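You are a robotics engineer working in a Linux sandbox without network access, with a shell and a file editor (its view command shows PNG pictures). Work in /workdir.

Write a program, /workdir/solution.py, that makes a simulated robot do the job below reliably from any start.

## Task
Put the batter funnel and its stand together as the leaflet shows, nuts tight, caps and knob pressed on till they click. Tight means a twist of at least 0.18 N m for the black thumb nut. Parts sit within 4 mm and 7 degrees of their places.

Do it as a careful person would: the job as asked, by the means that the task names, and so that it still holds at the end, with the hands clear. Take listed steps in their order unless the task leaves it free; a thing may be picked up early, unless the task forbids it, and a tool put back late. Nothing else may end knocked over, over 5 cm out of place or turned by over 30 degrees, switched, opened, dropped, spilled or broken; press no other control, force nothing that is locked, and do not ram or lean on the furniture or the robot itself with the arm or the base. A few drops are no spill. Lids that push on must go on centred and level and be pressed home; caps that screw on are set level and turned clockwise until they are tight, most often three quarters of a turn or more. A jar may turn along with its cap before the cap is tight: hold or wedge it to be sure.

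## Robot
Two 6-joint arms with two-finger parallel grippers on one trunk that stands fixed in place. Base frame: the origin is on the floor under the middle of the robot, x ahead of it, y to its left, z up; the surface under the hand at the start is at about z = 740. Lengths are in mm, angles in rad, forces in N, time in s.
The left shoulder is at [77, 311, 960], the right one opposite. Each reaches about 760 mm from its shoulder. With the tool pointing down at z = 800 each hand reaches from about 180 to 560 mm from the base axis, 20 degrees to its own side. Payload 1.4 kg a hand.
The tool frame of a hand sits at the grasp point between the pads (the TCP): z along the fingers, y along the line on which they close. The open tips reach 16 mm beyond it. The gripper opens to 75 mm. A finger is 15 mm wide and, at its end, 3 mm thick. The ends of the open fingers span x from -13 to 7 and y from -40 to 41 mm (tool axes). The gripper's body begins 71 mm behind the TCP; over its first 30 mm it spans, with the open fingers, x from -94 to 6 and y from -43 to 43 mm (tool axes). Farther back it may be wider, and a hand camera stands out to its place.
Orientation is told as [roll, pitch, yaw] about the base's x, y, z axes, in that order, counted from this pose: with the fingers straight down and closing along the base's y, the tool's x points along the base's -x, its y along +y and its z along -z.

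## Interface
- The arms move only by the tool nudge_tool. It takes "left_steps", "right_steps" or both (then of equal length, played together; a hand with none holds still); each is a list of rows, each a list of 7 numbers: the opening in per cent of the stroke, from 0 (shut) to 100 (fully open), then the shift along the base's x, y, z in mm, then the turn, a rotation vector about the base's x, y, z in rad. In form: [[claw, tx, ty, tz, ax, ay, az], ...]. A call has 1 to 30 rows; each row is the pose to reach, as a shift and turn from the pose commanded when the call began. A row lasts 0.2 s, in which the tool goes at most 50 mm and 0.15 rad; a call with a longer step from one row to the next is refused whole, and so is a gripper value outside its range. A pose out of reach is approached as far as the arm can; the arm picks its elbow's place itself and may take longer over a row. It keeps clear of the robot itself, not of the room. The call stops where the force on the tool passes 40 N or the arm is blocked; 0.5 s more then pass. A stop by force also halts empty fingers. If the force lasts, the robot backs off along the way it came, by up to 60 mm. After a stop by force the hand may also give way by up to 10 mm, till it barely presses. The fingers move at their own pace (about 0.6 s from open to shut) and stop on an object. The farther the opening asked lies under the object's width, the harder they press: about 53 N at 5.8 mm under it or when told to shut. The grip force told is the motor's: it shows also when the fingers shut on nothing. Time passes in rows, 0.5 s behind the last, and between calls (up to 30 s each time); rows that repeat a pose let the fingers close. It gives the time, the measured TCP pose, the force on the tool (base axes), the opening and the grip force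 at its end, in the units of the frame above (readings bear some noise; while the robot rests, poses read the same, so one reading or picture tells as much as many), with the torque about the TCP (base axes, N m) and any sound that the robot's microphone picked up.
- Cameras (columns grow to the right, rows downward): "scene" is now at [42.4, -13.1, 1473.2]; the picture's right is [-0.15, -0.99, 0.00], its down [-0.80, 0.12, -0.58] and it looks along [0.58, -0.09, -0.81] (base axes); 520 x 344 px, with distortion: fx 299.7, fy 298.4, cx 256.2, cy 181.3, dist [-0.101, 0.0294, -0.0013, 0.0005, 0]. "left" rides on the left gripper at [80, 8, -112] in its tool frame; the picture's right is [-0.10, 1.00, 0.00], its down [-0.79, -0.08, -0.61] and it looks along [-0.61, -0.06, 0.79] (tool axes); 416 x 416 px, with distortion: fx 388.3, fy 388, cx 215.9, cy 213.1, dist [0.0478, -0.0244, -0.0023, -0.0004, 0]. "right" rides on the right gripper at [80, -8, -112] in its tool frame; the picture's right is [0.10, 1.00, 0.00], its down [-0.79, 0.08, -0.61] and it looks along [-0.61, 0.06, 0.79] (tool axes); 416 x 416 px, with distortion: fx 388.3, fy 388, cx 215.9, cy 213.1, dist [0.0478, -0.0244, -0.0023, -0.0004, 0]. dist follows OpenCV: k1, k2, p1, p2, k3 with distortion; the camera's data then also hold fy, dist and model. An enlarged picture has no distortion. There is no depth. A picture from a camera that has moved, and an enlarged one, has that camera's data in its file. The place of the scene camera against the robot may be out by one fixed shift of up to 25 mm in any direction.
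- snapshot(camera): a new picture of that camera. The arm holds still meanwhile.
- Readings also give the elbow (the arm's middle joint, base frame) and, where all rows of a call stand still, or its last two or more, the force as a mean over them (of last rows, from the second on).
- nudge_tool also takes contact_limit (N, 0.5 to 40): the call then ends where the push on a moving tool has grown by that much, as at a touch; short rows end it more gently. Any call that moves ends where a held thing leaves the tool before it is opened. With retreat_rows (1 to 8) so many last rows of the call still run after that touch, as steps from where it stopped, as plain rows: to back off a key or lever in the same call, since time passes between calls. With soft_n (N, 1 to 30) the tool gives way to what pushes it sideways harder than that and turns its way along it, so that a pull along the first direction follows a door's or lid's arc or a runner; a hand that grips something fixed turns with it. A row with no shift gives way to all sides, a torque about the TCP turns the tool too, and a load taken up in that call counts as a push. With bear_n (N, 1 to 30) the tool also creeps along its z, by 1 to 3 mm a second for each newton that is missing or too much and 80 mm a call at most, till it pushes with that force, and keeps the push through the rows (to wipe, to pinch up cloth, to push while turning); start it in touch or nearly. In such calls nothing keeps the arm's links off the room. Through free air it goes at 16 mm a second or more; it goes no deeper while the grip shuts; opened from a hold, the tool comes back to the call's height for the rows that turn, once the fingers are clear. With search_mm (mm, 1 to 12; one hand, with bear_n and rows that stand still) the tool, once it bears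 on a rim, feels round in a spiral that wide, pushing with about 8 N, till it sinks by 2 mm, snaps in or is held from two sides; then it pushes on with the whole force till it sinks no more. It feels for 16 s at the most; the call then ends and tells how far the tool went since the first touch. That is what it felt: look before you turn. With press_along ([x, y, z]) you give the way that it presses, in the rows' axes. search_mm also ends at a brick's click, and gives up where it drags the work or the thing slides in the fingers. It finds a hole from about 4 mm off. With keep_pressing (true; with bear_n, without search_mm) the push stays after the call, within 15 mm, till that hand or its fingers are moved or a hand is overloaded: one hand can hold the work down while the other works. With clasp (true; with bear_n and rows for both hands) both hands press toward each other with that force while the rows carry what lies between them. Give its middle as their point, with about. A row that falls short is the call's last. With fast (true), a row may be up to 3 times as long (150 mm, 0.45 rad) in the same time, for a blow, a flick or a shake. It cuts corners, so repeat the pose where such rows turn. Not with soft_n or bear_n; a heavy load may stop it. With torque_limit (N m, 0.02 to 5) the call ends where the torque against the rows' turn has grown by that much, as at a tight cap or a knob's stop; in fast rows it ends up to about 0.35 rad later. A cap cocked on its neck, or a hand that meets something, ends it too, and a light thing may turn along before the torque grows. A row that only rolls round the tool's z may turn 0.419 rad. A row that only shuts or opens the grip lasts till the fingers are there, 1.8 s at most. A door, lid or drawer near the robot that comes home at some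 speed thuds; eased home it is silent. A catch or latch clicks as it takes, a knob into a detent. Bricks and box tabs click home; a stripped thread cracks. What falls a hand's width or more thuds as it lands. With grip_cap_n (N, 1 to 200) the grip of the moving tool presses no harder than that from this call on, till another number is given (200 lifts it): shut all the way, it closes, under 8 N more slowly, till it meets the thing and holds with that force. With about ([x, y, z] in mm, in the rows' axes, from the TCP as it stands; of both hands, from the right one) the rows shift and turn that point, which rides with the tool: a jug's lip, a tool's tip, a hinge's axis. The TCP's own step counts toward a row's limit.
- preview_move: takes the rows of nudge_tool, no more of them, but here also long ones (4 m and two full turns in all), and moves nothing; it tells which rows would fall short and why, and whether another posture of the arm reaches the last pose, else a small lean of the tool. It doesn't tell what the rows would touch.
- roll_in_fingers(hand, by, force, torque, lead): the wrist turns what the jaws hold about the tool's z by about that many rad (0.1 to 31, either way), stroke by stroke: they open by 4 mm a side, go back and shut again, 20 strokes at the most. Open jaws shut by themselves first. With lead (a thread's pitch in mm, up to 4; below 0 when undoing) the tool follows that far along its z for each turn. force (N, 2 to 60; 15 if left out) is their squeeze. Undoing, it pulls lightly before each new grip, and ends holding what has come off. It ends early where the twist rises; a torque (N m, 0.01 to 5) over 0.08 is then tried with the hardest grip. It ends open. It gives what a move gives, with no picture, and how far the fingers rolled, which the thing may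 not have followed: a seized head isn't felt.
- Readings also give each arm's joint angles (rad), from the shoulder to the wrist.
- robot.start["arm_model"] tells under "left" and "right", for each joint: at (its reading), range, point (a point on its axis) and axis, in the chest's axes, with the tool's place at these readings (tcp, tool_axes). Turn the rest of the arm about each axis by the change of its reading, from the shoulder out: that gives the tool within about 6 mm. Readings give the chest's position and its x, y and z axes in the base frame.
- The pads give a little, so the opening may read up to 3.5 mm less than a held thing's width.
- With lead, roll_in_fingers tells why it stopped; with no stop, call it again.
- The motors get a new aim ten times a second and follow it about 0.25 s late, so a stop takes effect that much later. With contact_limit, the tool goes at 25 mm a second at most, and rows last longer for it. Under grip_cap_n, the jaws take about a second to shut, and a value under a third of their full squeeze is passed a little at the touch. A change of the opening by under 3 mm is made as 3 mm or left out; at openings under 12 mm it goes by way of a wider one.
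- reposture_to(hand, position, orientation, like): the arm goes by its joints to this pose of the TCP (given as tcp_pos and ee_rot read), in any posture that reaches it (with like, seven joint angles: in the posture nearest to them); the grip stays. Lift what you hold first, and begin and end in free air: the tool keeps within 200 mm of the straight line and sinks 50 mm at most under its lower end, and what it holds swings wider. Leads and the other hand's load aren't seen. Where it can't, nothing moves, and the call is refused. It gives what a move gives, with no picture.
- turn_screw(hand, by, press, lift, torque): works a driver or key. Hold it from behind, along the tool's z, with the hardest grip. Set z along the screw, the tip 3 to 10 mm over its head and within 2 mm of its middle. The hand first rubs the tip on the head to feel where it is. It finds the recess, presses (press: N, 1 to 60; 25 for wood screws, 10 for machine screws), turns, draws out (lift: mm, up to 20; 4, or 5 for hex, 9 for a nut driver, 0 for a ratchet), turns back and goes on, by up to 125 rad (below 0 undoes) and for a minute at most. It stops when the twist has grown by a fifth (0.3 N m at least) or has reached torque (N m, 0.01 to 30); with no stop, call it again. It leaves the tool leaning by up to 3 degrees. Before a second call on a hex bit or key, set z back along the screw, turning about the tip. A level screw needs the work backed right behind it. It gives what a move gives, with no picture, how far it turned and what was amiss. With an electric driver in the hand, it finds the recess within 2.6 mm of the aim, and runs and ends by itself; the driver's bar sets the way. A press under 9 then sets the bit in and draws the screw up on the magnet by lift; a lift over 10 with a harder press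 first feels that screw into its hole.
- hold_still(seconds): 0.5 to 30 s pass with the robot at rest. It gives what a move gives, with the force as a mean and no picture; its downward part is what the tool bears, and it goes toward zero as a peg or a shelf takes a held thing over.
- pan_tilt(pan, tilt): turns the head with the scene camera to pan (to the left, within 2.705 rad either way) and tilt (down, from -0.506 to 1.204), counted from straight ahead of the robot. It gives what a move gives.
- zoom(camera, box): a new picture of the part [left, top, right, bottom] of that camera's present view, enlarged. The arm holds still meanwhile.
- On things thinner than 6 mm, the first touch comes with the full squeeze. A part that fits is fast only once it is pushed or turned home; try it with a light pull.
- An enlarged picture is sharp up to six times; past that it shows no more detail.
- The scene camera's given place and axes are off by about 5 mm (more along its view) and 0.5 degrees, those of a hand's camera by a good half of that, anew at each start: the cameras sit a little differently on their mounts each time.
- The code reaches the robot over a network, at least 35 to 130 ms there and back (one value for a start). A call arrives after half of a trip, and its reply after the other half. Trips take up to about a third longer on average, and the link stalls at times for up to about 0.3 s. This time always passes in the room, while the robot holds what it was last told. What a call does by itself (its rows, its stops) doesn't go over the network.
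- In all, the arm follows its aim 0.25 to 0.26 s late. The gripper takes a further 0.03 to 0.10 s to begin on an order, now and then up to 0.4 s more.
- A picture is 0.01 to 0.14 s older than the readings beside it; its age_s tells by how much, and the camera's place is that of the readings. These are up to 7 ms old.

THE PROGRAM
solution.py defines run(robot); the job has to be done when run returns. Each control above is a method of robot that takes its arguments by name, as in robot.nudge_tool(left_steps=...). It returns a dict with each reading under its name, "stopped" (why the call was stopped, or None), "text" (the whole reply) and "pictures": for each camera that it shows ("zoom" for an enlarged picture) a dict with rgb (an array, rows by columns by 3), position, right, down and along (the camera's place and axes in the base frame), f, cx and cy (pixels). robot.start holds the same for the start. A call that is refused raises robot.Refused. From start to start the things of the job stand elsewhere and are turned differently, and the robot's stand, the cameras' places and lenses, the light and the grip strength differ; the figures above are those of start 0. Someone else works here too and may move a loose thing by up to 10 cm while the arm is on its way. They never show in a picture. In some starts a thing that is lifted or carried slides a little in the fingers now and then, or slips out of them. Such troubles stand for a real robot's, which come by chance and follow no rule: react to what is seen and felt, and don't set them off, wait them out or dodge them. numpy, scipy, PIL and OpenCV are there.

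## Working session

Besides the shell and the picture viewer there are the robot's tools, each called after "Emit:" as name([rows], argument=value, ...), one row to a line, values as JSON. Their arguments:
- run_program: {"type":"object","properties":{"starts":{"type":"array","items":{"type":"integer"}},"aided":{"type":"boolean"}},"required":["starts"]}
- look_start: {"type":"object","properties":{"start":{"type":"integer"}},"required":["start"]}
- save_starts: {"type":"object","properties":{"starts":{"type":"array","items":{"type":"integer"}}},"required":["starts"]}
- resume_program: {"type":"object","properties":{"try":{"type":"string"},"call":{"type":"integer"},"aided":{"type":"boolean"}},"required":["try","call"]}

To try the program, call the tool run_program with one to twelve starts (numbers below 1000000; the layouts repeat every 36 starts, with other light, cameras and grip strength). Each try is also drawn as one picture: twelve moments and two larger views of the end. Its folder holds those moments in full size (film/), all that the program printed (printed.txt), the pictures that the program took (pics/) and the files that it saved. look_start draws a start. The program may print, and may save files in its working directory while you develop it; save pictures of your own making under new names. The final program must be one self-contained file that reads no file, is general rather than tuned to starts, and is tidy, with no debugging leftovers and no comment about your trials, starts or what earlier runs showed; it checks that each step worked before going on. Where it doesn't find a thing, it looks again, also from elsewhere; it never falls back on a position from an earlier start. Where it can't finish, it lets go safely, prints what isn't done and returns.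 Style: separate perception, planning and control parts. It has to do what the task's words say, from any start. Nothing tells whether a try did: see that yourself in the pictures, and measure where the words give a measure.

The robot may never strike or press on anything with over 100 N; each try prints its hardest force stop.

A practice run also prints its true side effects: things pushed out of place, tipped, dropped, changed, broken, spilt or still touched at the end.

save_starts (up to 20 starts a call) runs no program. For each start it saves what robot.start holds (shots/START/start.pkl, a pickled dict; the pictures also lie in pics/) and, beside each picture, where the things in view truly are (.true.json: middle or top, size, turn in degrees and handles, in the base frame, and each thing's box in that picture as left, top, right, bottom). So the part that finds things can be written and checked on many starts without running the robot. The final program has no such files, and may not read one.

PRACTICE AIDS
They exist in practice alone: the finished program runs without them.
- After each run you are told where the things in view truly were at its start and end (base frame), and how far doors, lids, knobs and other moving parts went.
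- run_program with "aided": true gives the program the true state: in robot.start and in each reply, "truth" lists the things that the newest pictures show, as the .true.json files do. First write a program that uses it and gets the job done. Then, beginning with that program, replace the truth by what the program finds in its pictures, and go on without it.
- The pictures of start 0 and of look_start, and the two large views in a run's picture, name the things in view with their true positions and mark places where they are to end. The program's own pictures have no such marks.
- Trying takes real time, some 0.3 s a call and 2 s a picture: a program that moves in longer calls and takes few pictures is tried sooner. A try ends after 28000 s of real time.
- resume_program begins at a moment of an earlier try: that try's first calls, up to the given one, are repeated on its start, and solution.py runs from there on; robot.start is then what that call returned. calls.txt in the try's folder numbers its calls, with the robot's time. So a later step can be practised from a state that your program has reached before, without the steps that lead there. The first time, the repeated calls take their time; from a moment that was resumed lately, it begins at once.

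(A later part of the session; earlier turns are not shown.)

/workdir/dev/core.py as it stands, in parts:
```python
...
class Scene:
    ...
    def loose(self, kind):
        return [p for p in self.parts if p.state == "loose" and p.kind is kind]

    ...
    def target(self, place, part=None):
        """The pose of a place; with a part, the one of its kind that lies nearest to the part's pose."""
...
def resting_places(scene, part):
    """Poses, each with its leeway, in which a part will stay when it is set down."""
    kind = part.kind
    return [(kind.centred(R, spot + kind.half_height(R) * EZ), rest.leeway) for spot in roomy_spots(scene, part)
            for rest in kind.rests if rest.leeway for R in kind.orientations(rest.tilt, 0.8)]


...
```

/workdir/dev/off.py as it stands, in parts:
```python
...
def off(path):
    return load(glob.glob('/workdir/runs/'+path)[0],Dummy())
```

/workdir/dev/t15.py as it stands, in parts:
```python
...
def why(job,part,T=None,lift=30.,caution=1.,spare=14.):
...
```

```bash
cd /workdir && cat src/g_scene.py src/f_finding.py
```

```text
# ======================================================================================
# Perception: the board and the parts on it
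# ======================================================================================


def zoom_box(view, points, margin, least=70):
    """The part of a camera's view, of the view's own proportions, that shows these points with a margin (mm)."""
    points = np.atleast_2d(points)
    u = view.project(points)
    span = np.ptp(u, axis=0) + 2 * margin * view.scale_at(points.mean(0))
    size = view.size * np.clip((span / view.size).max(), least / view.size[0], 1)
    corner = np.clip((u.min(0) + u.max(0) - size) / 2, 0, view.size - size)
    return None if size[0] > 0.85 * view.size[0] else np.r_[corner, corner + size]


class Part(Body):
    """One part of the job: missing, loose, held or fitted."""

    def __init__(self, belief, kind):
        super().__init__(belief, kind.shape, np.eye(4), FIXED)
        self.kind, self.state, self.tried = kind, "missing", []

    @property
    def middle(self):
        return apply(self.T, self.shape.middle)

    @property
    def corners(self):
        return apply(self.T, self.shape.corners)

    @property
    def points(self):
        """Points just inside the part's surface."""
        skin = self.shape.skin[::len(self.shape.skin) // 60 + 1]
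        return apply(self.T, 0.8 * skin + 0.2 * self.shape.middle)

    def play(self, shift, turn, axes=np.eye(3), about=None):
        """The covariance of shifts and turns along these world axes, about a point of the part (else its middle)."""
        A = adjoint(pose(self.T[:3, :3].T @ axes, self.shape.middle if about is None else about))
        if self.kind.turns == 0:
            A[5] = 0
        return A @ spread(shift, turn) @ A.T

    def slip(self, hand, slack):
        """The covariance of a slide and a turn between a hand's pads."""
        return slack ** 2 * self.play([1.5, 0.3, 1.5], [0.012, 0.05, 0.012], hand.T[:3, :3], apply(inverse(self.value), PAD))

    def failed_grips(self, grips):
        """For each grip, how many like it have missed this part."""
        return sum(np.abs(grips.T - T).max((1, 2)) < 0.3 for T in self.tried)

    def lay(self, T, shift, turn):
        """Believe that the part lies loose about here. On its side it may have rolled."""
        self.reset(T, FIXED)
        self.loosen(self.play(shift, turn) + self.play(0.0, [0, 0, 0.3 * np.hypot(*T[:2, 2])], T[:3, :3]))
        self.state = "loose"


class Scene:
    """Everything on the table, as far as it is known."""

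    def __init__(self, rig):
        belief = rig.belief
        self.rig = rig
        self.plate = Body(belief, PLATE, pose(p=PLATE_Z * EZ), FIXED)
        self.board = Body(belief, BOARD, np.eye(4), spread([1.0, 1.0, 0.5], [0.0005, 0.0005, 0.002]))
        self.holders = Body(belief, HOLDERS, np.eye(4), spread([0.7, 0.7, 0.2], 0.0005), self.board)
        self.table, self.platform = Solid(TABLE), Solid(PLATFORM, rig.base)
        self.floors = [self.board, self.table, self.platform]
        self.furniture = [self.holders, Solid(LEAFLET), Solid(TOWEL)]
        self.parts = [Part(belief, KINDS[place.kind]) for place in PLACES]
        self.fitted = {"plate": self.plate}
        self.hints, self.refuted = [], []

    def known(self, but=None):
        return [p for p in self.parts if p.state != "missing" and p is not but]

    def loose(self, kind):
        return [p for p in self.parts if p.state == "loose" and p.kind is kind]

    def obstacles(self, but=None):
        return [*self.floors, self.plate, *self.furniture, *(p for p in self.known(but) if p.state != "held")]

    def blockers(self):
        return [self.board, self.plate, self.holders, self.platform, *self.known(), *self.rig.arms()]

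    def coverings(self):
        return [self.platform, Solid(SOCKETS_AND_PEGS, self.plate), *self.furniture, *self.known(), *self.rig.arms()]

    def clutter(self):
        """The layer over the table in which unknown things may lie."""
        return Solid(TALL_CLUTTER if any(p.kind.large and p.state == "missing" for p in self.parts) else LOW_CLUTTER)

    def target(self, place, part=None):
        """The pose of a place; with a part, the one of its kind that lies nearest to the part's pose."""
        carrier = self.fitted[place.carrier].T
        T = pose((carrier if KINDS[place.kind].turns else self.plate.T)[:3, :3], apply(carrier, place.at))
        if place.guides == LEGS:
            off = np.array([apply(inverse(T) @ self.fitted[name].T, 150 * EZ)[:2] for name in LEGS]) - SOCKETS
            turn = np.mean([x * dy - y * dx for (x, y), (dx, dy) in zip(SOCKETS, off - off.mean(0))]) / 76 ** 2
            T = T @ pose(turning(EZ, turn), [*off.mean(0), 0])
        return T if part is None else part.kind.aligned(T, part.T)

    def stand_before(self, kind):
        """The parts of the stand as they will sit when the last part of this kind is due."""
        poses, due = {"plate": self.plate.T}, max(k for k, place in enumerate(PLACES) if place.kind == kind.name)
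        for place in PLACES[:due]:
            poses[place.name] = poses[place.carrier] @ pose(p=place.at)
        return [Solid(KINDS[place.kind].shape, at=poses[place.name]) for place in PLACES[:due]]

    def error(self, part, place):
        """How far the part's tip is from its place along x, y and z, and by what angle the part is turned from it."""
        T = self.target(place, part)
        return np.r_[apply(part.T, place.tip) - apply(T, place.tip), np.linalg.norm(rotvec(part.T[:3, :3] @ T[:3, :3].T))]

    def install(self, part, place):
        part.hand_over(self.fitted[place.carrier], FIXED)
        if self.rig.clicked:
            part.reset(self.target(place, part), spread(0.5, 0.01), self.fitted[place.carrier])
        part.state, self.fitted[place.name] = "fitted", part

    def sway(self, place, amount):
        """Allow for the play of the fitted parts that a place depends on."""
        for other in PLACES:
            if other.name in (place.carrier, *place.guides) or other.name == "carrier ring" and other.name in self.fitted:
                part = self.fitted[other.name]
                part.loosen(amount ** 2 * part.play(*other.sway, about=other.tip))
        self.plate.loosen(amount ** 2 * spread([0.3, 0.3, 0], [0, 0, 0.002]))

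    def floor_at(self, X):
        """The height of the plate, board or table under these points."""
        local = apply(inverse(self.plate.T), X)[..., :2]
        on_plate = ((local > PLATE.low[:2]) & (local < PLATE.high[:2])).all(-1)
        on_board = (np.abs(np.asarray(X)[..., :2]) < BOARD_HALF).all(-1)
        return np.where(on_plate, PLATE_Z, np.where(on_board, BOARD_Z, TABLE_Z))

    def has_room(self, part, T):
        """Whether a part in this pose would stay out of the board, the plate and the other parts."""
        skin = apply(T, part.shape.skin)
        near = [p for p in self.known(part) if np.linalg.norm(p.middle - skin.mean(0)) < (p.kind.size + part.kind.size) * 0.7]
        sunk = self.floor_at(skin + 2 * np.sign(skin)) - skin[:, 2] > 3
        return sunk.mean() < 0.06 and all((p.shape.distance(apply(inverse(p.T), skin)) < 0.5).mean() < 0.2 for p in near)

    def in_sight(self, part, eye):
        """Whether the other things leave most of a part to be seen from this point."""
        return unhidden(part.points, eye, self.obstacles(part)).mean() > 0.7

    def look(self, eye, bodies, points=None, margin=15.0, jolt=None):
        """Take a picture with a hand's camera or the head's, enlarged round the points, and fit the bodies to it.

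        If the first body fits badly, it may have had a jolt: a twist with this covariance.
        """
        picture = eye.picture(None if points is None else zoom_box(eye.view(), points, margin))
        fit, belief = match(picture, bodies, self.blockers()), self.rig.belief
        if jolt is not None and fit.score_of(bodies[0]) < 0.7:
            before = belief.P.copy()
            bodies[0].loosen(jolt)
            wider = match(picture, bodies, self.blockers())
            if wider.score_of(bodies[0]) > max(fit.score_of(bodies[0]) + 0.1, 0.45):
                trace('jolt', fit.score_of(bodies[0]), wider.score_of(bodies[0]))  #DEV
                fit = wider
            else:
                belief.P = before
        trace('look', picture, bodies, self.blockers(), fit)  #DEV
        return fit

    def examine(self, eye, parts, point, reach, guesses=()):
        """The best guess, from an enlarged picture, of how one of these missing parts lies near a point."""
        radius = 0.6 * max(part.kind.size for part in parts) + reach + 4
        picture = eye.picture(zoom_box(eye.view(), point, radius))
        canvas = Canvas(self, picture, eye.cast, parts[0].kind, point, radius)
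        rated = [search.rate(guess, canvas) for search in [Search(self, eye, picture, part) for part in parts]
                 for guess in [*guesses, *(search.guesses(point, reach) if reach else [])]]
        for _ in range(0 if eye is self.rig or not reach else 2):
            leaning = sorted((g for g in rated if g.fitted is not None and g.turn[0] > 0.1), key=lambda g: -g.merit)
            rated += [g.search.rate(Guess(g.fitted, g.shift, g.turn, g.odds), canvas) for g in leaning[:4]]
        trace('identify', picture, rated, canvas)  #DEV
        return max(rated, key=lambda guess: guess.merit, default=Guess(pose(p=point), 0, 0))

    def inspect(self, eye, part):
        """Find out from close by how a loose part lies. Returns whether it is there at all."""
        kind, point = part.kind, part.middle
        believed = Guess(part.T, (3, 3, 2.5), (0.03, 0.03, 0.05) if kind.large else (0.06, 0.06, 0.1), 1.04)
        part.state = "missing"
        best = self.examine(eye, [part], point, 0 if kind.large else 13, [believed])
        best.sure |= believed.sure
        if not best.adopt() and not kind.large:
            self.refuted.append((kind, point))
        return part.state == "loose"

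    def in_holder(self, eye, part):
        """Look for a missing part in its holders."""
        for home in part.kind.homes:
            poses = [pose(R, apply(self.holders.T, home)) for R in part.kind.orientations(0, 0.4)[:8]]
            guesses = [Guess(T, (1.5, 1.5, 0.8), (0.02, 0.02, 0.15)) for T in poses if self.has_room(part, T)]
            if guesses and part.state == "missing":
                self.examine(eye, [part], apply(poses[0], part.shape.middle), 0, guesses).adopt()

    def missing(self, kind):
        return next((p for p in self.parts if p.kind is kind and p.state == "missing"), None)

    def rivals(self, kind):
        """One missing part of this kind, and of each other kind that could be taken for it."""
        kinds = [k for k in KINDS.values() if k.colour == kind.colour and 0.7 < k.size / kind.size < 1.4]
        return list(filter(None, map(self.missing, [kind] if kind.large else kinds)))

    def try_spots(self, eye, kind, spots):
        """Examine the likeliest of these weighted spots for missing parts of a kind, and take the best guesses."""
        tried, guesses = [], []
        for _, spot in sorted(spots, key=lambda pair: -pair[0]):
            wanted = sum(p.kind is kind and p.state == "missing" for p in self.parts)
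            enough = sum(g.sure and g.search.kind is kind for g in guesses) >= wanted and len(tried) > wanted
            if not enough and len(tried) < (4 if kind.large else 12) and all(
                    np.linalg.norm(spot - other) > min(kind.size / 2, 40) for other in tried):
                tried.append(spot)
                guesses.append(self.examine(eye, self.rivals(kind), spot, 14 if kind.colour == "steel" else 0.3 * kind.size + 3))
        for guess, spot in sorted(zip(guesses, tried), key=lambda pair: -pair[0].merit):
            refuted = eye is self.rig and any(k is kind and np.linalg.norm(spot - at) < 20 for k, at in self.refuted)
            if refuted or not guess.adopt():
                self.hints.append((guess.merit, kind, spot))

    def scan(self, eye, boxes):
        """Look for the missing parts, the most striking first, in these parts of a camera's view."""
        pictures = [eye.picture(box) for box in boxes]
        for kind in sorted(KINDS.values(), key=lambda kind: (not kind.large, COLOURS.index(kind.colour), -kind.size)):
            for rest in kind.rests if kind.colour == "steel" else [None]:
                if self.missing(kind):
                    searches = [Search(self, eye, picture, self.missing(kind)) for picture in pictures]
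                    self.try_spots(eye, kind, sum((s.outlines(rest) if rest else s.patches() for s in searches), []))

    def recheck(self, parts):
        """With the head's camera, check that the plate and these loose parts lie where they did."""
        self.look(self.rig, [self.plate, self.board], apply(self.plate.T, PLATE.corners), 40, spread([25, 25, 0], [0, 0, 0.1])).accept()
        for part in parts:
            part.hand_over(None, part.play([1.0, 1.0, 0.2], [0.004, 0.004, 0.02]))
            fit = self.look(self.rig, [part], part.corners)
            if fit.length > 1.5 * part.kind.size and not fit.accept(0.4):
                part.state = "missing"

    def survey(self):
        """With the head's camera, check the loose parts and look for the missing ones."""
        rig, view = self.rig, self.rig.view()
        self.hints = []
        self.recheck([p for p in self.parts if p.state == "loose"])
        for part in self.parts:
            if part.state == "missing":
                self.in_holder(rig, part)
        middles = [(x, y, BOARD_Z) for x in (-125, 30, 185) for y in np.linspace(-470, 470, 5)]
        if any(part.state == "missing" for part in self.parts):
            self.scan(rig, [zoom_box(view, middle, 100) for middle in middles])
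# ======================================================================================
# Perception: finding things by their colour and outline
# ======================================================================================

FIXED = np.zeros((6, 6))
COLOURS = ("steel", "red", "yellow", "blue", "black", "coiled")
SEARCHED = (400.0, 640.0)
LEANS = (0.35, 0.7, 1.1, 1.95, 2.35, 2.75)


def chroma(rgb):
    """Each pixel's logarithmic red and blue against its green."""
    logs = np.log(np.asarray(rgb, np.float32) + 6)
    return logs[..., [0, 2]] - logs[..., 1:2]


def colour_cast(rgb):
    """The chroma of grey in a wide view, most of which is the grey room."""
    tints = chroma(cv2.blur(np.asarray(rgb), (5, 5))).reshape(-1, 2)
    cast = np.zeros(2)
    for within in (0.3, 0.15, 0.1):
        cast = np.median(tints[np.abs(tints - cast).max(1) <= max(within, np.abs(tints - cast).max(1).min())], axis=0)
    return cast


def ripple(picture, scale):
    """The contrast of patches of stripes as fine as a spring's coils."""
    grey = np.log(cv2.GaussianBlur(picture.rgb.astype(np.float32).mean(2), (0, 0), max(0.25 * scale, 0.5)) + 6)
< truncated lines 279-353 >
...ussianBlur(layers, (0, 0), 0.5 * step)[tuple(np.clip(np.rint(self.u), 0, picture.size - 1).astype(int).T[::-1])]
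        self.colour, self.brass = layers[:, 3], layers[:, 4]
        self.tones = 25 * layers[:, [3, 3, 3]] if kind.colour == "coiled" else layers[:, :3]
        self.eye = picture.T[:3, 3]
        self.ends = self.eye + 2000 * picture.rays(self.u)
        floors = np.array([depths(body, self.eye, self.ends) for body in (scene.table, scene.board, scene.plate)])
        self.depth = np.minimum(floors.min(0), 1)
        self.X = self.eye + self.depth[:, None] * (self.ends - self.eye)
        free = (self.depth < 1) & (self.u > 0).all(1) & (self.u < picture.size - 1).all(1)
        free[free] = unhidden(self.X[free], self.eye, scene.coverings())
        self.free = self.blurred(free, 1.2 / self.grain)[:, 0] > 0.95
        faces = 2 * floors.argmin(0) + (np.abs(self.X[:, 2:] - [TABLE_Z, BOARD_Z, PLATE_Z]).min(1) < 1)
        self.backdrop = np.zeros_like(self.tones)
        for face in np.unique(faces):
            shown = (faces == face) & self.free & (self.colour < 0)
            self.backdrop[faces == face] = np.median(self.tones[shown if shown.any() else faces == face], axis=0)

    def blurred(self, layers, sigma=0.8):
        return cv2.GaussianBlur(np.float32(layers).reshape(self.side, self.side, -1), (0, 0), sigma).reshape(len(layers), -1)

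    def compare(self, kind, T):
        """Draw the part, lit and coloured as suits the picture best.

        Returns how much misfit that removes (for each square mm), and how well the part's colours lie inside
        its silhouette and not outside (from -1 to 1).
        """
        shape, back = kind.shape, inverse(T)
        depth = depths(Solid(shape, at=T), self.eye, self.ends)
        shown = depth < self.depth
        X = apply(back, self.eye + depth[shown, None] * (self.ends[shown] - self.eye))
        normals, insert = shape.normals(X), np.hypot(X[:, :1], X[:, 1:2]) < kind.insert
        lit = np.stack([np.ones(len(X))] + [np.sqrt(np.maximum(normals @ way, 0)) * ~shape.blocks(X + 0.3 * normals, X + 300 * way)
                                            for way in self.LIGHTS @ T[:3, :3]], 1)
        layers = np.zeros((len(shown), 9))
        layers[shown, :8] = np.c_[lit * ~insert, lit[:, :2] * insert]
        near = ~shown & (np.linalg.norm(self.X - apply(T, shape.middle), axis=1) < kind.size / 2 + 15)
        layers[near, 8] = np.exp(-np.maximum(shape.distance(apply(back, self.X[near])), 0) / 3)
        layers = self.blurred(layers)
        used = self.free & (layers[:, [0, 6, 8]].sum(1) > 0.03)
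        A, wanted = layers[used], (self.tones - self.blurred(self.backdrop * ~shown[:, None]))[used]
        before = after = misfit((self.tones - self.blurred(self.backdrop))[used])
        weights = np.ones(len(A))
        for _ in range(3):
            B = A.T * weights
            after = misfit(wanted - A @ np.linalg.solve(B @ A + 0.05 * np.eye(9), B @ wanted))
            weights = np.exp(-after)
        self.last = (layers, used, A @ np.linalg.solve(B @ A + 0.05 * np.eye(9), B @ wanted), shown)  #DEV
        cover = self.blurred(np.isfinite(depth), 2.5 / self.grain)[:, 0]
        inside, beside = self.free & shown & (cover > 0.55), self.free & (cover > 0.02) & (cover < 0.15)
        suits = np.where(layers[:, 6] > 0.5, self.brass, self.colour)[inside].sum() / (inside.sum() + 30)
        return (before - after).sum() * self.grain ** 2, (suits - self.colour[beside].sum() / (beside.sum() + 30)) / 2


@dataclass
class Guess:
    """A pose that a part may have, how far off it may be, and how likely it is beforehand (over 1: seen there before).

    Once rated, it has a fitted pose and a merit against other guesses, and is sure or not.
    """

    T: np.ndarray
    shift: tuple
    turn: tuple
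    odds: float = 1.0
    fitted: np.ndarray = None
    merit: float = 0.0
    sure: bool = False
    search: object = None

    def adopt(self):
        """If the guess is sure, and there is room and a part left for it, believe that the part lies so."""
        search = self.search
        part = self.sure and (search.part if search.part.state == "missing" else search.scene.missing(search.kind))
        if part and search.scene.has_room(part, self.T):
            part.state = "loose" if search.fit(self, part).accept(0.35) else "missing"
        return bool(part) and part.state == "loose"


class Search:
    """A picture in which a part is looked for. What known things cover says nothing for or against it."""

    def __init__(self, scene, eye, picture, part):
        self.scene, self.picture, self.part, self.kind = scene, picture, part, part.kind
        self.eye = picture.T[:3, 3]
        grid = np.stack(np.meshgrid(*[np.arange(1.5, n, 4) for n in picture.size]), -1)
        X = picture.on_level(grid.reshape(-1, 2), BOARD_Z)
        free = (picture.depth(X) > 0) & (X[:, 0] > TABLE_EDGE) & (np.abs(X[:, :2]) < SEARCHED).all(1)
        free[free] = unhidden(X[free], self.eye, scene.coverings())
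        free = cv2.erode(np.float32(free).reshape(grid.shape[:2]), np.ones((3, 3)))
        self.free = cv2.resize(free, None, fx=4, fy=4)[:picture.size[1], :picture.size[0]]
        self.colours = colour_map(picture, eye.cast, self.kind.colour) * self.free

    def patches(self):
        """Points, each with its weight, where the picture shows a patch of the part's colour and size."""
        picture, kind = self.picture, self.kind
        evidence, least = np.maximum(self.colours, 0), 0.05 if kind.large else 0.15
        sigma = min(kind.size / 3.5 * picture.scale_at(picture.on_level(picture.size / 2, BOARD_Z)[0]), 70)
        height = max(kind.half_height(turning(EY, rest.tilt)) for rest in kind.rests)
        return [(weight, picture.on_level(at[::-1], BOARD_Z + height)[0])
                for weight, at in peaks(cv2.GaussianBlur(evidence, (0, 0), sigma), 2 * sigma, least)]

    def outlines(self, rest):
        """Points, each with its weight, where the picture shows edges like those of the part in this rest."""
        picture, kind = self.picture, self.kind
        middle = picture.on_level(picture.size / 2, BOARD_Z + kind.half_height(turning(EY, rest.tilt)))[0]
        scale = picture.scale_at(middle)
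        shrink = int(np.clip(2 ** np.round(np.log2(2.5 * scale)), 1, 8))
        steps = np.arange(-170, 171, 4.0)
        shifts = np.stack(np.meshgrid(steps, steps, [0.0]), -1).reshape(-1, 1, 3)
        maps = picture.edge_maps(shrink)
        maps = (maps - maps.mean(0)) * cv2.resize(self.free, maps.shape[:0:-1])
        maps = np.pad(maps, ((0, 0), (1, 1), (1, 1)))
        worth = 0
        for R in kind.orientations(rest.tilt, 0.16)[::1 if kind.turns == 0 else 3]:
            T = kind.centred(R, middle)
            rows = visible_edges(picture, Solid(kind.shape, at=T), [], kind.size * scale / 12)
            if len(rows) >= 12:
                u = picture.project(apply(T, rows[:, :3]) + shifts)
                edges = values_at(maps, directions(edge_geometry(picture, T, rows)[1]), (u + 0.5) / shrink + 0.5)
                worth = np.maximum(worth, edges.mean(1))
        worth = np.float32(worth + 0 * shifts[:, 0, 0]).reshape(len(steps), -1)
        return [(weight, middle + [*steps[at[::-1]], 0]) for weight, at in peaks(worth, 20, 0.06)]

    def on_sight_line(self, point, z):
        return self.eye + (point - self.eye) * (z - self.eye[2]) / (point[2] - self.eye[2])

    def outline(self, T):
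        """The edge samples of the part in a pose: their pixels and normals, and which of them bound its silhouette."""
        picture, shape = self.picture, self.kind.shape
        spacing = max(self.kind.size * picture.scale_at(apply(T, shape.middle)) / 25, 3)
        rows = visible_edges(picture, Solid(shape, at=T), [], spacing)
        u, normals, _ = edge_geometry(picture, T, rows)
        eye, beside = apply(inverse(T), self.eye), rows[:, :3] + 1.5 * rows[:, 6:9]
        return u, normals, (rows[:, 9] > 0) & ~shape.blocks(2 * beside - eye, eye)

    def slide(self, R, point, reach):
        """The best match of the part's edges, with these axes, near a point's sight line: its worth and middle."""
        point = self.on_sight_line(point, self.scene.floor_at(point) + self.kind.half_height(R))
        (u, normals, bounds), scale = self.outline(self.kind.centred(R, point)), self.picture.scale_at(point)
        if bounds.sum() < 12:
            return -np.inf, point
        shrink = int(np.clip(2 ** np.round(np.log2(scale * np.clip(self.kind.size / 25, 0.9, 3.5))), 1, 8))
        steps = np.arange(-int(reach * scale / shrink), int(reach * scale / shrink) + 1) * shrink
        shifts = np.stack(np.meshgrid(steps, steps), -1).reshape(-1, 1, 2)
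        edges = values_at(self.picture.edge_maps(shrink), directions(normals), (u + shifts + 0.5) / shrink - 0.5)
        inside, outside = (values_at(self.colours[None], 0, (u + side * (1.3 * scale + 1) * normals)[bounds] + shifts)
                           for side in (-1, 1))
        worth = edges.mean(1) + 0.2 * (inside - outside).mean(1) * (self.kind.colour != "steel")
        best = worth.argmax()
        return worth[best], self.picture.on_level(self.picture.project(point) + shifts[best, 0], point[2])[0]

    def level_guesses(self, R, point):
        kind, guesses = self.kind, []
        for floor in (PLATE_Z, BOARD_Z, TABLE_Z):
            middle = self.on_sight_line(point, floor + kind.half_height(R))
            if floor in self.scene.floor_at(middle + 2.5 * np.array([EX, -EX, EY, -EY])):
                askew = kind.large and kind.half_height(R) < 60
                doubts = ((5, 5, 4), (0.05, 0.05, 0.08)) if askew else ((2.5, 2.5, 0.6), (0.015, 0.015, 0.2))
                guesses.append(Guess(kind.centred(R, middle), *doubts, 1.0 if R[2, 2] > 0.9 else 0.96))
        return guesses

    def leaning_guesses(self, R, point):
        """The pose with these axes that has one side on a step and the other on the floor below, if there is one."""
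        skin = (self.kind.shape.skin - self.kind.shape.middle) @ R.T
        middles = np.array([self.on_sight_line(point, z + self.kind.half_height(R)) for z in (TABLE_Z, BOARD_Z)])
        floors = self.scene.floor_at(middles[:, None] + skin)
        gaps = np.where(floors > floors.min(1, keepdims=True), middles[:, None, 2] + skin[:, 2] - floors, np.inf).min(1)
        fits = (np.abs(gaps) < 4.5) & (floors.min(1) == (TABLE_Z, BOARD_Z))
        return [Guess(self.kind.centred(R, middle), (1.5, 1.5, 1.5), (0.14, 0.14, 0.2), 0.93) for middle in middles[fits]]

    def guesses(self, point, reach):
        """The likeliest poses of a part that shows near this point."""
        kind, step = self.kind, np.clip(16 / self.kind.size, 0.1, 0.4)
        around = point + (kind.size / 2 + 18) * np.array([EX, -EX, EY, -EY])
        families = [([rest.tilt], self.level_guesses, 8 if kind.turns else 3) for rest in kind.rests]
        if not kind.large and np.ptp(self.scene.floor_at(around)) > 0:
            families.append((LEANS, self.leaning_guesses, 4))
        guesses = []
        for tilts, settle, count in families:
            slid = [(*self.slide(R, point, reach), R) for tilt in tilts for R in kind.orientations(tilt, step)]
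            slid = sorted((s for s in slid if s[0] > 0.1), key=lambda s: -s[0])
            taken = []
            for _, middle, R in slid[:30]:
                if len(taken) < count and all(self.differ(R, other) for other in taken) and settle(R, middle):
                    taken.append(R)
                    guesses += settle(R, middle)
        return guesses

    def differ(self, A, B):
        return ((A @ self.kind.symmetries[:, :3, :3]) * B).sum((1, 2)).max() < 1 + 2 * np.cos(0.28)

    def fit(self, guess, part):
        part.lay(guess.T, guess.shift, guess.turn)
        return match(self.picture, [part], self.scene.blockers())

    def weakest_side(self, T):
        """The share of edges found on that side of the part's silhouette where it is least."""
        u, normals, bounds = self.outline(T)
        hits = edge_hits(*self.picture.nearest_edges(u, normals, 2.5), self.picture.scale_at(T[:3, 3]))
        angles = np.arange(8) * np.pi / 4
        sides = (normals @ [np.cos(angles), np.sin(angles)] > 0.7).T & bounds & (values_at(self.free[None], 0, u) > 0)
        return min((hits[side].mean() for side in sides if side.sum() >= 3), default=1.0)

    def share_in_view(self, T, fit):
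        shape, eye = self.kind.shape, apply(inverse(T), self.eye)
        rows = shape.edges(eye, 2.0)
        return fit.length / (2.0 * (~shape.blocks(rows[:, :3] + 0.25 * rows[:, 6:9], eye)).sum())

    def crisp_length(self, T):
        """How much more of the part's edges in a pose shows crisply than dimly (mm)."""
        picture, scale = self.picture, self.picture.scale_at(T[:3, 3])
        rows = visible_edges(picture, Solid(self.kind.shape, at=T), self.scene.blockers(), 4)
        steps = picture.steps_across(*edge_geometry(picture, T, rows)[:2], 0.6 * scale) if len(rows) else np.zeros(0)
        return (steps / (steps + 15) - 0.4).sum() * 4 / scale

    def rate(self, guess, canvas):
        """Fit the part's edges from a guess on, and tell how well that explains the picture.

        Bare steel mirrors its surroundings, so only its edges count. From close by, a part's finer edges count too.
        """
        fit, belief, picture, kind = self.fit(guess, self.part), self.part.belief, self.picture, self.kind
        saved = belief.save()
        belief.restore(saved, fit.change)
        T = picture.T @ inverse(picture.camera.T) @ self.part.T
        belief.restore(saved)
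        self.part.state, guess.search, seen_before = "missing", self, guess.odds > 1
        if fit.length < min(1.2 * kind.size, 50 if seen_before else np.inf) or not self.scene.has_room(self.part, T):
            return guess
        guess.fitted = T
        if kind.colour == "steel":
            guess.merit = fit.score * guess.odds
            guess.sure = fit.score > 0.45 if seen_before else self.share_in_view(T, fit) > 0.55 and (
                fit.score > 0.75 or fit.score > 0.55 and self.weakest_side(T) > 0.25)
            guess.notes = (fit.score, self.weakest_side(T), self.share_in_view(T, fit))  #DEV
            return guess
        gain, colour = canvas.compare(kind, T)
        if picture.camera is self.scene.rig.head:
            guess.merit = gain * guess.odds * (1 + 0.2 * fit.score) * (1 + 0.3 * colour)
        else:
            edges = 2 * self.crisp_length(T) / canvas.part_size + 4 * fit.score
            guess.merit = gain + canvas.part_size ** 2 * (edges + 4 * colour + 7 * (guess.odds - 1))
        plain = colour > 0.45 and (kind.large or colour + 0.15 * gain / kind.size ** 2 > 0.8)
        guess.sure = fit.score > 0.4 and plain or seen_before and fit.score + colour > 1.1
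        guess.notes = (fit.score, colour, gain / kind.size ** 2)  #DEV
        return guess
```

```bash
cd /workdir && cat dev/t15.py dev/off.py dev/ed.py lg.sh sol.sh lk.py; sed -n 150,265p src/b_shapes.py
```

```text
from off import *
def why(job,part,T=None,lift=30.,caution=1.,spare=14.):
    grips=grips_for(part.kind,spare); T=part.T if T is None else T
    print(part.kind.name,apply(T,part.shape.middle),'base',apply(inverse(job.rig.base.T),apply(T,part.shape.middle)),'tilt',np.degrees(np.arccos(T[2,2])).round())
    for hand in job.rig.hands:
        r=job.reach(hand,part,grips,T,lift=lift,caution=caution)
        tools=r.tools; ok=np.isfinite(grips.cost)[:,None]&(tools[...,2,2]<.3)
        q=hand.tool.rough_joints_for(tools); j=ok&(joint_room(q)>.1)&(joint_room(hand.tool.rough_joints_for(moved(tools,lift*EZ)))>.1)
        a=np.isfinite(r.cost)
        for g in range(len(r.cost)): r.check(g)
        b=np.isfinite(r.cost)
        print(' ',hand.side,'down',ok.sum(),'joints',j.sum(),'floors',a.sum(),'all',b.sum(),'pitches',sorted(set(np.degrees(grips.pitch[b.any(1)]).round().astype(int).tolist())))
if __name__=='__main__':
    job=off('025_start11/ck/*_9.pkl'); part=job.scene.loose(KINDS['cap'])[0]; why(job,part)
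    for T,l in resting_places(job.scene,part)[:10]: why(job,part,T)
    why(job,part,job.scene.target(PLACES[9]))
    job=off('021_start15/ck/*_0.pkl')
    for p in job.scene.known():
        if not p.kind.large: why(job,p)
from drive import *
import drive as D
class Dummy:
    Refused=Exception
def off(path):
    return load(glob.glob('/workdir/runs/'+path)[0],Dummy())
def sub(f,a,b,n=1):
    import glob
    f=glob.glob('/workdir/src/'+f+'*')[0]; s=open(f).read(); assert s.count(a)>=1,(f,a); assert n==0 or s.count(a)==n,(s.count(a),a); open(f,'w').write(s.replace(a,b))
def cut(f,start,end,new):
    import glob
    f=glob.glob('/workdir/src/'+f+'*')[0]; s=open(f).read(); a=s.index(start); b=s.index(end,a) if end else len(s); open(f,'w').write(s[:a]+new+s[b:])
#!/bin/bash
# lg.sh RUN [pattern]: short log
for f in runs/$1*/log.txt; do echo "--- $f"; grep -E "${2:-=====|TROUBLE|press|STOPPED|TEXT|MEND|Error}" $f | sed -E 's/ [0-9]+s\]/]/; s/\(left hand\)|\(right hand\)//; s/stopped in row//' | cut -c1-${3:-110}; done
#!/bin/bash
# sol.sh 'drive args' [import]
cat > /workdir/solution.py <<F
import sys; sys.path.insert(0,'/workdir/dev')
from drive import *
$2
def run(robot): drive(robot,$1)
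F
python3 /workdir/build.py
"""lk.py size RUN:ids RUN:ids ...   (old form: RUN ids size)"""
import sys,glob,cv2,numpy as np
a=sys.argv[1:]
if not a[0].isdigit(): a=[a[2] if len(a)>2 else '300',a[0]+':'+a[1]]
size=int(a[0]); files=[]
for g in a[1:]:
    r,ids=g.split(':'); d=sorted(glob.glob('/workdir/runs/'+r.replace('.','_start')))[-1]
    for x in ids.split(','):
        if x.endswith('r'): files.append(f'{d}/looks/{int(x[:-1]):03d}r.jpg')
        else: files+=[f'{d}/looks/{i:03d}.jpg' for i in range(int(x.split('-')[0]),int(x.split('-')[-1])+1)]
cols=min(len(files),1500//size)
M=np.zeros((size*((len(files)+cols-1)//cols),size*cols,3),np.uint8)
for k,f in enumerate(files):
    im=cv2.imread(f)
    if im is None: continue
    im=cv2.resize(im,(size,size*im.shape[0]//im.shape[1]),interpolation=cv2.INTER_AREA); M[k//cols*size:k//cols*size+im.shape[0],k%cols*size:k%cols*size+size]=im
cv2.imwrite('/workdir/pics/a.png',M)
    @property
    def large(self):
        return self.size > 80

    @cached_property
    def symmetries(self):
        count = self.turns or 24
        spins = pose(turning(EZ, np.arange(count) * 2 * np.pi / count))
        flip = pose(turning(EX, np.pi), self.shape.high[2] * EZ)
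        return np.concatenate([spins, spins @ flip]) if self.flips else spins

    def aligned(self, T, like):
        """Of the poses that look the same as T, the one whose axes lie nearest to those of another pose."""
        options = T @ self.symmetries
        T = options[(options[:, :3, :3] * like[:3, :3]).sum((1, 2)).argmax()]
        return T if self.turns else pose(swing(like[:3, 2], T[:3, 2]) @ like[:3, :3], T[:3, 3])

    def orientations(self, tilt, step):
        """The axes of the poses with this tilt, about a step apart."""
        level = abs(np.sin(tilt)) < 0.01
        if level and not self.turns:
            return turning(EY, [tilt])
        whole = 2 * np.pi / (self.turns if level else 1 + self.flips)
        headings = turning(EZ, np.linspace(0, whole, int(whole / step) + 1, endpoint=False))
        spins = turning(EZ, [0.0] if level or not self.turns else [-0.6, 0.0, 0.6])
        return (headings[:, None] @ turning(EY, tilt) @ spins).reshape(-1, 3, 3)

    def centred(self, R, middle):
        return pose(R, middle - R @ self.shape.middle)

    def half_height(self, R):
        return -((self.shape.skin - self.shape.middle) @ R[2]).min()


def across(width, *heights):
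    return [((0, 0, z), 0.0, width) for z in heights]


def along_wall(radius, z, width, degrees):
    return [((radius * np.cos(a), radius * np.sin(a), z), a + side * np.pi / 2, width)
            for a in np.radians(degrees) for side in (1, -1)]


LYING, UPSIDE_DOWN = np.pi / 2, np.pi
NOZZLE_RESTS = [Rest(0, 0.55), Rest(LYING), Rest(1.97, 0.2), Rest(UPSIDE_DOWN)]
CAP_RESTS = [Rest(0, 0.5), Rest(LYING, 0.37), Rest(UPSIDE_DOWN)]
RING_HOLDS = along_wall(64, 3.5, 12, [side * a for side in (1, -1) for a in (25, 45, 65, 112, 160)] + [180])
KINDS = {kind.name: kind for kind in [
    Kind("wide nozzle", WIDE_NOZZLE, "yellow", across(22, 4, 8), NOZZLE_RESTS),
    Kind("narrow nozzle", NARROW_NOZZLE, "blue", across(22, 4, 8), NOZZLE_RESTS),
    Kind("drip cup", CUP, "red", across(55, 15), [Rest(0, 0.55), Rest(LYING, 0.2), Rest(UPSIDE_DOWN)], squeeze=15.0),
    Kind("leg", LEG, "steel", across(12, 115, 90), [Rest(LYING, 0.02)], homes=[(*xy, BOARD_Z) for xy in LEG_HOLDERS]),
    Kind("carrier ring", RING, "red", RING_HOLDS, [Rest(0, 0.02)], turns=1, squeeze=50.0, homes=[(*RING_REST, BOARD_Z + 10)]),
    Kind("cap", CAP, "black", across(18, 4, 8), CAP_RESTS, squeeze=50.0),
    Kind("funnel", FUNNEL, "steel", along_wall(54.7, 120, 3, range(-60, 61, 15)), [Rest(0), Rest(1.08, 0.02)], turns=2,
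         squeeze=50.0, homes=[(*FUNNEL_HOLDER, BOARD_Z)]),
    Kind("valve rod", ROD, "steel", across(7, 147), [Rest(LYING, 0.02)], homes=[(*ROD_HOLDER, BOARD_Z)]),
    Kind("spring", SPRING, "coiled", across(13.8, 17), [Rest(0, 0.2), Rest(LYING, 0.4)], flips=True, squeeze=15.0),
    Kind("bridge", BRIDGE, "black", [((0, y, 22), np.pi / 2, 26) for y in (-45, -22, 0, 22)], [Rest(0, 0.02)],
         turns=2, squeeze=50.0),
    Kind("thumb nut", NUT, "black", across(25, 8, 11), [Rest(0, 0.37), Rest(LYING, 0.2), Rest(UPSIDE_DOWN)], squeeze=50.0,
         insert=7.5),
    Kind("knob", KNOB, "red", across(26, 7, 14), CAP_RESTS, squeeze=50.0),
]}


@dataclass(eq=False)
class Place:
    """Where a part belongs, in the frame of what carries it.

    The part first engages at the height entry above its place, with its point tip; clear is the height at which it
    can be brought in from the side, and stop the one at which it comes to rest before it is pressed or screwed home.
    The guides are the places of other parts that it has to meet. Sway is its play (shift, turn) once it is fitted.
    """

    name: str
    kind: str
    carrier: str
    at: tuple
    entry: float
    finish: str = "rest"
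    clear: float = 0.0
    tip: tuple = (0.0, 0.0, 0.0)
    guides: tuple = ()
    lever: float = 12.0
    pitch: float = 0.45
    stop: float = 0.0
    sway: tuple = (0.2, 0.004)

    def __post_init__(self):
        self.clear = max(self.clear, self.entry + 14)


LEGS = ("far leg", "left leg", "right leg")
BRIDGE_Z = RING_THICKNESS + EAR_THICKNESS
PLACES = [
    Place("wide nozzle", "wide nozzle", "plate", (*PEGS[1], 0), 15),
    Place("narrow nozzle", "narrow nozzle", "plate", (*PEGS[0], 0), 15),
    Place("drip cup", "drip cup", "plate", (0, 0, 0), 4.2, clear=32, lever=25),
    *[Place(name, "leg", "plate", (x, y, 0), 24, lever=30, pitch=0.6, sway=(0.1, 0.012))
      for name, (x, y) in zip(LEGS, SOCKETS)],
    Place("carrier ring", "carrier ring", "plate", (0, 0, SHOULDER), 16, guides=LEGS, lever=70,
          sway=((1.8, 1.8, 0.3), (0.004, 0.004, 0.025))),
    *[Place("cap on the " + name, "cap", "carrier ring", (x, y, RING_THICKNESS), 16 - RING_THICKNESS, "click",
            pitch=0.3, stop=2) for name, (x, y) in zip(LEGS, SOCKETS)],
    Place("funnel", "funnel", "carrier ring", (0, 0, RING_THICKNESS - EAR_Z), STUD_TOP - RING_THICKNESS, clear=125,
          tip=(0, 0, EAR_Z), lever=70),
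    Place("valve rod", "valve rod", "funnel", (0, 0, 2), 24, clear=140, lever=30, pitch=0.6, sway=(0.3, 0.012)),
    Place("spring", "spring", "valve rod", (0, 0, COLLAR_TOP), 161 - COLLAR_TOP, pitch=0.7),
    Place("bridge", "bridge", "carrier ring", (0, 0, BRIDGE_Z), STUD_TOP - BRIDGE_Z, guides=("valve rod", "funnel"),
          lever=70),
    *[Place(side + " thumb nut", "thumb nut", "carrier ring", (x, y, BRIDGE_Z + BRIDGE_TOP),
            STUD_TOP - BRIDGE_Z - BRIDGE_TOP, "screw", guides=("bridge",), stop=6)
      for side, (x, y) in zip(("left", "right"), STUDS)],
    Place("knob", "knob", "valve rod", (0, 0, 149.4), 11.6, "click", guides=("bridge",), stop=2),
]
```

```bash
cd /workdir && grep -E "=====|TROUBLE|plan|set down" runs/044_start10/log.txt | cut -c1-150 | tail -32; ls runs/044_start10/ck | tail -20 | tr '\n' ' '; cd dev; cat > t40.py <<'E'
from t15 import *
job=off('044_start10/ck/0871*'); part=job.scene.loose(KINDS['bridge'])[0]
why(job,part)
why(job,part,job.scene.target(PLACES[13]),lift=PLACES[13].clear)
why(job,part,job.scene.target(PLACES[13]),lift=PLACES[13].clear,caution=0.6,spare=6.)
for T,l in resting_places(job.scene,part)[::2]: why(job,part,T)
E
timeout 500 python3 t40.py; rm -f log.txt
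```

```text
[261 261s] ===== left leg
[268 261s] plan leg left 6.15 40.0 14.0 1.0 True [125.5 327.9 827.7] 0.0
[308 301s] ===== right leg
[314 301s] plan leg left 6.15 40.0 14.0 1.0 True [125.2 386.  827.6] 0.0
[350 346s] ===== carrier ring
[355 346s] plan carrier ring left 7.35 30.0 14.0 1.0 True [-22.6 309.8 785.8] 0.0
[446 427s] ===== cap on the far leg
[453 427s] plan cap left 20.41 80.0 14.0 1.0 True [-129.   143.8  758.9] 0.0
[455 436s] TROUBLE cap on the far leg it isn't where it was seen
[490 448s] plan cap left 29.68 50.0 14.0 1.0 False [-62.8 159.9 758.9] 0.0
[506 480s] set down cap [  0.  180.  760.9] 90.0 1
[521 488s] plan cap left 21.11 16.0 14.0 1.0 True [  0.3 181.7 760.7] 87.0
[587 562s] ===== cap on the left leg
[593 562s] plan cap left 11.12 20.0 14.0 1.0 True [ 69.9 178.1 758.7] 0.0
[627 614s] ===== cap on the right leg
[669 649s] plan cap right 12.07 27.0 14.0 1.0 True [-131.1  141.7  758.9] 3.0
[708 706s] ===== funnel
[712 706s] plan funnel right 6.96 50.0 14.0 1.0 True [  68.2 -310.2  815.3] 0.0
[784 780s] ===== valve rod
[787 780s] plan valve rod right 6.67 60.0 14.0 1.0 True [ 113.7 -155.3  833.1] 0.0
[819 817s] TROUBLE valve rod it doesn't sit right
[827 834s] ===== spring
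[830 834s] plan spring left 7.17 40.0 14.0 1.0 True [-113.1 -127.5  764.9] 0.0
[864 880s] ===== bridge
[871 891s] TROUBLE bridge no hand can bring it to its place
[877 893s] TROUBLE bridge no hand can bring it to its place
[883 895s] TROUBLE bridge no hand can bring it to its place
[889 897s] TROUBLE bridge no hand can bring it to its place
[895 900s] TROUBLE bridge no hand can bring it to its place
[901 902s] TROUBLE bridge no hand can bring it to its place
[907 905s] TROUBLE bridge no hand can bring it to its place
[913 908s] TROUBLE bridge no hand can bring it to its place
0261_4.pkl 0308_5.pkl 0350_6.pkl 0446_7.pkl 0455_t.pkl 0587_8.pkl 0627_9.pkl 0708_10.pkl 0784_11.pkl 0819_t.pkl 0827_12.pkl 0864_13.pkl 0871_t.pkl 0877_t.pkl 0883_t.pkl 0889_t.pkl 0895_t.pkl 0901_t.pkl 0907_t.pkl 0913_t.pkl bridge [ -46.4 -310.3  765.4] base [ 489.2 -285.8  763.1] tilt 0.0
  left down 382 joints 21 floors 0 all 0 pitches []
  right down 382 joints 267 floors 267 all 258 pitches [-30, -20, -10, 0, 10, 20, 30, 40, 50]
bridge [ -2.7   1.3 925.3] base [533.9  25.9 922.5] tilt 0.0
  left down 382 joints 68 floors 68 all 48 pitches [-30, 50, 60, 70, 80]
  right down 382 joints 47 floors 47 all 27 pitches [60, 70, 80]
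bridge [ -2.7   1.3 925.3] base [533.9  25.9 922.5] tilt 0.0
  left down 322 joints 46 floors 49 all 44 pitches [-30, 50, 60, 70, 80]
  right down 322 joints 30 floors 30 all 26 pitches [60, 70, 80]
```

```bash
cd /workdir && sed -n 1,148p src/b_shapes.py
```

```text
# ======================================================================================
# Models of the parts, their surroundings and the hand
# ======================================================================================

TABLE_Z, BOARD_Z, PLATE_Z = 740.0, 752.0, 766.0
TABLE_EDGE, BOARD_HALF = -212.0, np.array([160.0, 430.0])
SOCKETS = [(76 * np.cos(a), 76 * np.sin(a)) for a in np.radians([0, 135, -135])]
STUDS = [(0.0, 76.0), (0.0, -76.0)]
PEGS = [(-98.0, 24.0), (-98.0, -24.0)]
LEG_HOLDERS = [(125.0, 269.0), (125.0, 327.0), (125.0, 385.0)]
ROD_HOLDER, FUNNEL_HOLDER, RING_REST = (115.0, -155.0), (70.0, -310.0), (-30.0, 310.0)
SHOULDER, RING_THICKNESS, STUD_TOP, EAR_Z, EAR_THICKNESS, BRIDGE_TOP, COLLAR_TOP = 136.0, 6.6, 47.0, 106.0, 2.3, 26.0, 98.0


def tube(inner, outer, z0, z1):
    return [(inner, z0), (outer, z0), (outer, z1), (inner, z1), (inner, z0)]


def bend(r, z, radius, start, end, count=5):
    """Points of a profile on an arc about (r, z), between two angles in degrees."""
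    return [(r + radius * np.cos(a), z + radius * np.sin(a)) for a in np.radians(np.linspace(start, end, count))]


def dome(radius, height, fillet):
    return bend(radius - fillet, height - fillet, fillet, 0, 90) + [(0, height)]


def lathed(profile):
    return Shape([(0, 0, profile)])


def nozzle(tip, bore):
    return lathed([(bore, 1.2), (bore + 1.2, 0), (11, 0), (11, 10.5), (tip, 22.5), (bore, 22.5), (bore, 1.2)])


PLATE = Shape([(x, y, [(11.5, 0), (11.5, 24), (7.75, 24), (6.25, 22.5), (6.25, 0)]) for x, y in SOCKETS]
              + [(x, y, [(0, 0), (2.55, 0), (2.55, 13), (1.5, 15), (0, 15)]) for x, y in PEGS]
              + [(0, 0, [(31.5, 0), (31.5, 4.2), (28.6, 4.2), (28.6, 0)])],
              [prism(rounded_box(-119.6, 94.7, -94.6, 94.6, 21.6), -10.4, 0)])
SOCKETS_AND_PEGS = Shape(PLATE.lathes[:5])
LEG = lathed([(0, 0), (5, 0), (6, 1), (6, SHOULDER), (3.5, SHOULDER), (3.5, 148.9), (2, 152), (0, 152)])
CUP = lathed([(0, 0), *bend(24.3, 3, 3, -90, 0), (27.3, 21.7), (24.9, 21.7), *bend(22.9, 4.4, 2, 0, -90), (0, 2.4)])
NARROW_NOZZLE, WIDE_NOZZLE = nozzle(5.5, 2.9), nozzle(6.0, 3.3)
CAP = lathed([(0, 11), (3.6, 11), (3.6, 0.8), (4.4, 0), (8.9, 0)] + dome(8.9, 13.7, 3.6))
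KNOB = lathed([(0, 12), (3.6, 12), (3.6, 1.3), (4.9, 0), (12, 0), (13, 1)] + dome(13, 22, 4))
NUT = lathed([(3.2, 1), (4.2, 0), (7.3, 0), (7.3, 4.8), (12.7, 4.8), (12.7, 12.9), (11.6, 14), (7.55, 14), (7.5, 13.95),
              (3.2, 13.95), (3.2, 1)])
SPRING = lathed(tube(5.5, 6.9, 0, 26))
ROD = lathed([(0, 0), (5.2, 0), (5.2, 25.4), (10.65, 30.8), (3.5, 36.8), (3.5, 94), (8, 94), (8, COLLAR_TOP),
              (3.5, COLLAR_TOP), (3.5, 155.8), (1.8, 161), (0, 161)])
RING = Shape([(0, 0, [(58.3, 0), (70.1, 0), (70.1, 6.25), (60.4, 6.25), (58.3, 4.3), (58.3, 0)])]
             + [(x, y, tube(4.0, 11.4, 0, RING_THICKNESS)) for x, y in SOCKETS]
             + [(x, y, [(0, 0), (11.4, 0), (11.4, RING_THICKNESS), (2.85, RING_THICKNESS), (2.85, STUD_TOP - 1.5),
                        (2, STUD_TOP), (0, STUD_TOP)]) for x, y in STUDS])
BEAD = bend(55, 125, 0.95, -50, 230, 9)
FUNNEL = Shape([(0, 0, [(5.7, 0), (6.9, 0), (6.9, 24.5), (55, 88), (55, 123.5), *BEAD, (54.5, 123.5), (54.5, 88.3),
                        (5.7, 25), (5.7, 0)])]
               + [(x, y, tube(3.7, 10, EAR_Z, EAR_Z + EAR_THICKNESS)) for x, y in STUDS],
               [box(-7.5, 7.5, side * 54.7, side * 69.5, EAR_Z + 0.1, EAR_Z + EAR_THICKNESS + 0.1) for side in (1, -1)])
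BRIDGE = Shape([(x, y, [(3.3, 20), (3.3, 0), (7.6, 0), (7.6, 20)]) for x, y in STUDS]
               + [(x, y, [(3.6, 25), (3.6, 26.05), (0, 26.05)]) for x, y in [(0, 0), *STUDS]],
               [prism(rounded_box(-13, 13, -88.3, 88.3, 11), 19.2, BRIDGE_TOP)])

BOARD = Shape(hulls=[prism(rounded_box(-160, 160, -430, 430, 12), TABLE_Z, BOARD_Z)])
HOLDERS = Shape([(x, y, tube(7.1, 13.9, BOARD_Z, BOARD_Z + 21.5)) for x, y in LEG_HOLDERS]
                + [(*ROD_HOLDER, tube(6, 13, BOARD_Z, BOARD_Z + 19.6)),
                   (*FUNNEL_HOLDER, tube(8.9, 24, BOARD_Z, BOARD_Z + 22.7))],
                [box(RING_REST[0] + x - 3.8, RING_REST[0] + x + 3.8, RING_REST[1] - 74, RING_REST[1] + 74,
                     BOARD_Z, BOARD_Z + 10) for x in (-38, 33.5)])
TABLE = Shape(hulls=[box(TABLE_EDGE, 500, -720, 720, TABLE_Z - 40, TABLE_Z)])
TOWEL = Shape(hulls=[box(25, 340, 490, 690, TABLE_Z, TABLE_Z + 50)])
LEAFLET = Shape(hulls=[box(200, 400, -260, 300, TABLE_Z, TABLE_Z + 1) + box(280, 400, -260, 300, 1060, 1061)])
LOW_CLUTTER, TALL_CLUTTER = (Shape(hulls=[box(TABLE_EDGE, 500, -720, 720, TABLE_Z - 40, BOARD_Z + height)]) for height in (22, 125))
PLATFORM = Shape(hulls=[box(-200, 168, -428, 428, 796, 864)])

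# A finger as (z, x of its slanted front edge, thickness); its back edge is straight.
FINGER_SECTIONS = np.array([(16, -5, 3), (-18, -33.5, 8.5), (-37, -52, 17), (-47, -71, 21),
                            (-55, -94, 25), (-72, -94, 25)], float)
FINGER_BACK = 7.0
PAD = np.array([1.0, 0.0, 9.0])
FULL_OPENING = 75.0
OPEN_FINGERTIPS = Shape(hulls=[[(x, side * (FULL_OPENING / 2 + y), z)
                                for z, xs, ys in ((16, (-5.4, 6.5), (0.2, 3.0)), (-18, (-33.5, 7.5), (0.95, 8.5)))
                                for x in xs for y in ys] for side in (1, -1)])


LIMBS = [lathed([(0, -30), (50, -30), (50, 110), (80, 150), (80, 335), (0, 335)]),
         lathed([(0, -30), (58, -30), (58, 290), (0, 290)]), lathed([(0, -45), (60, -45), (95, 30), (95, 100), (0, 100)])]


@lru_cache(None)
def hand_shape(opening):
    """The hand as it hides things from the cameras."""
    slices = [[(x, side * (opening / 2 + y), z) for z, front, thickness in sections
               for x in (front - 0.5, FINGER_BACK + 0.5) for y in (0.2, thickness + 0.5)]
              for side in (1, -1) for sections in (FINGER_SECTIONS[:2], FINGER_SECTIONS[1:])]
    return Shape([(-44, 0, [(0, -200), (31, -200), (31, -92), (0, -92)])], slices + [box(-94, 9, -43, 43, -92, -63)])


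@lru_cache(None)
def hand_balls(opening):
    """Balls (x, y, z, radius) that cover the hand. Away from the fingertips they are wider, for safety."""
    balls = []
    for z in (14.5, 10, 4, -3, -11, -20, -31, -44, -60):
        front, thickness = (np.interp(-z, -FINGER_SECTIONS[:, 0], FINGER_SECTIONS[:, k]) for k in (1, 2))
        r = thickness / 2
        for x in np.linspace(front + r, FINGER_BACK - r, int((FINGER_BACK - front) / (2 * r + 3)) + 2):
            balls += [(x, side * (opening / 2 + r), z, r + max(0.0, -0.06 * z)) for side in (1, -1)]
    balls += [(x, y, -81, 17) for x in np.linspace(-83, -4, 5) for y in np.linspace(-33, 33, 4)]
    balls += [(-44, 0, z, 38) for z in (-110, -140, -172)] + [(-80, 0, -102, 24)]
    balls += [(x, 0, -122, 12) for x in (0, 18, 36, 54)]
    return np.array(balls + [(86, 0, -119, 26)], float)


@dataclass(eq=False)
class Rest:
    """A way to lie on a level floor: the tilt from upright and, if a part may be set down so, how far off that."""

    tilt: float
    leeway: float = 0.0


@dataclass(eq=False)
class Kind:
    """A kind of part. A hold is a point between the pads, the fingers' heading there and the width they meet.

    The shape looks the same after each of so many turns about its axis (0: any). Homes are its holders on the board,
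    and insert is the radius of a core of another colour.
    """

    name: str
    shape: Shape
    colour: str
    holds: list
    rests: list
    turns: int = 0
    flips: bool = False
    squeeze: float = 30.0
    homes: tuple = ()
    insert: float = 0.0

    @property
    def width(self):
        return self.holds[0][2]

    @property
    def size(self):
        return (self.shape.high - self.shape.low).max()
```

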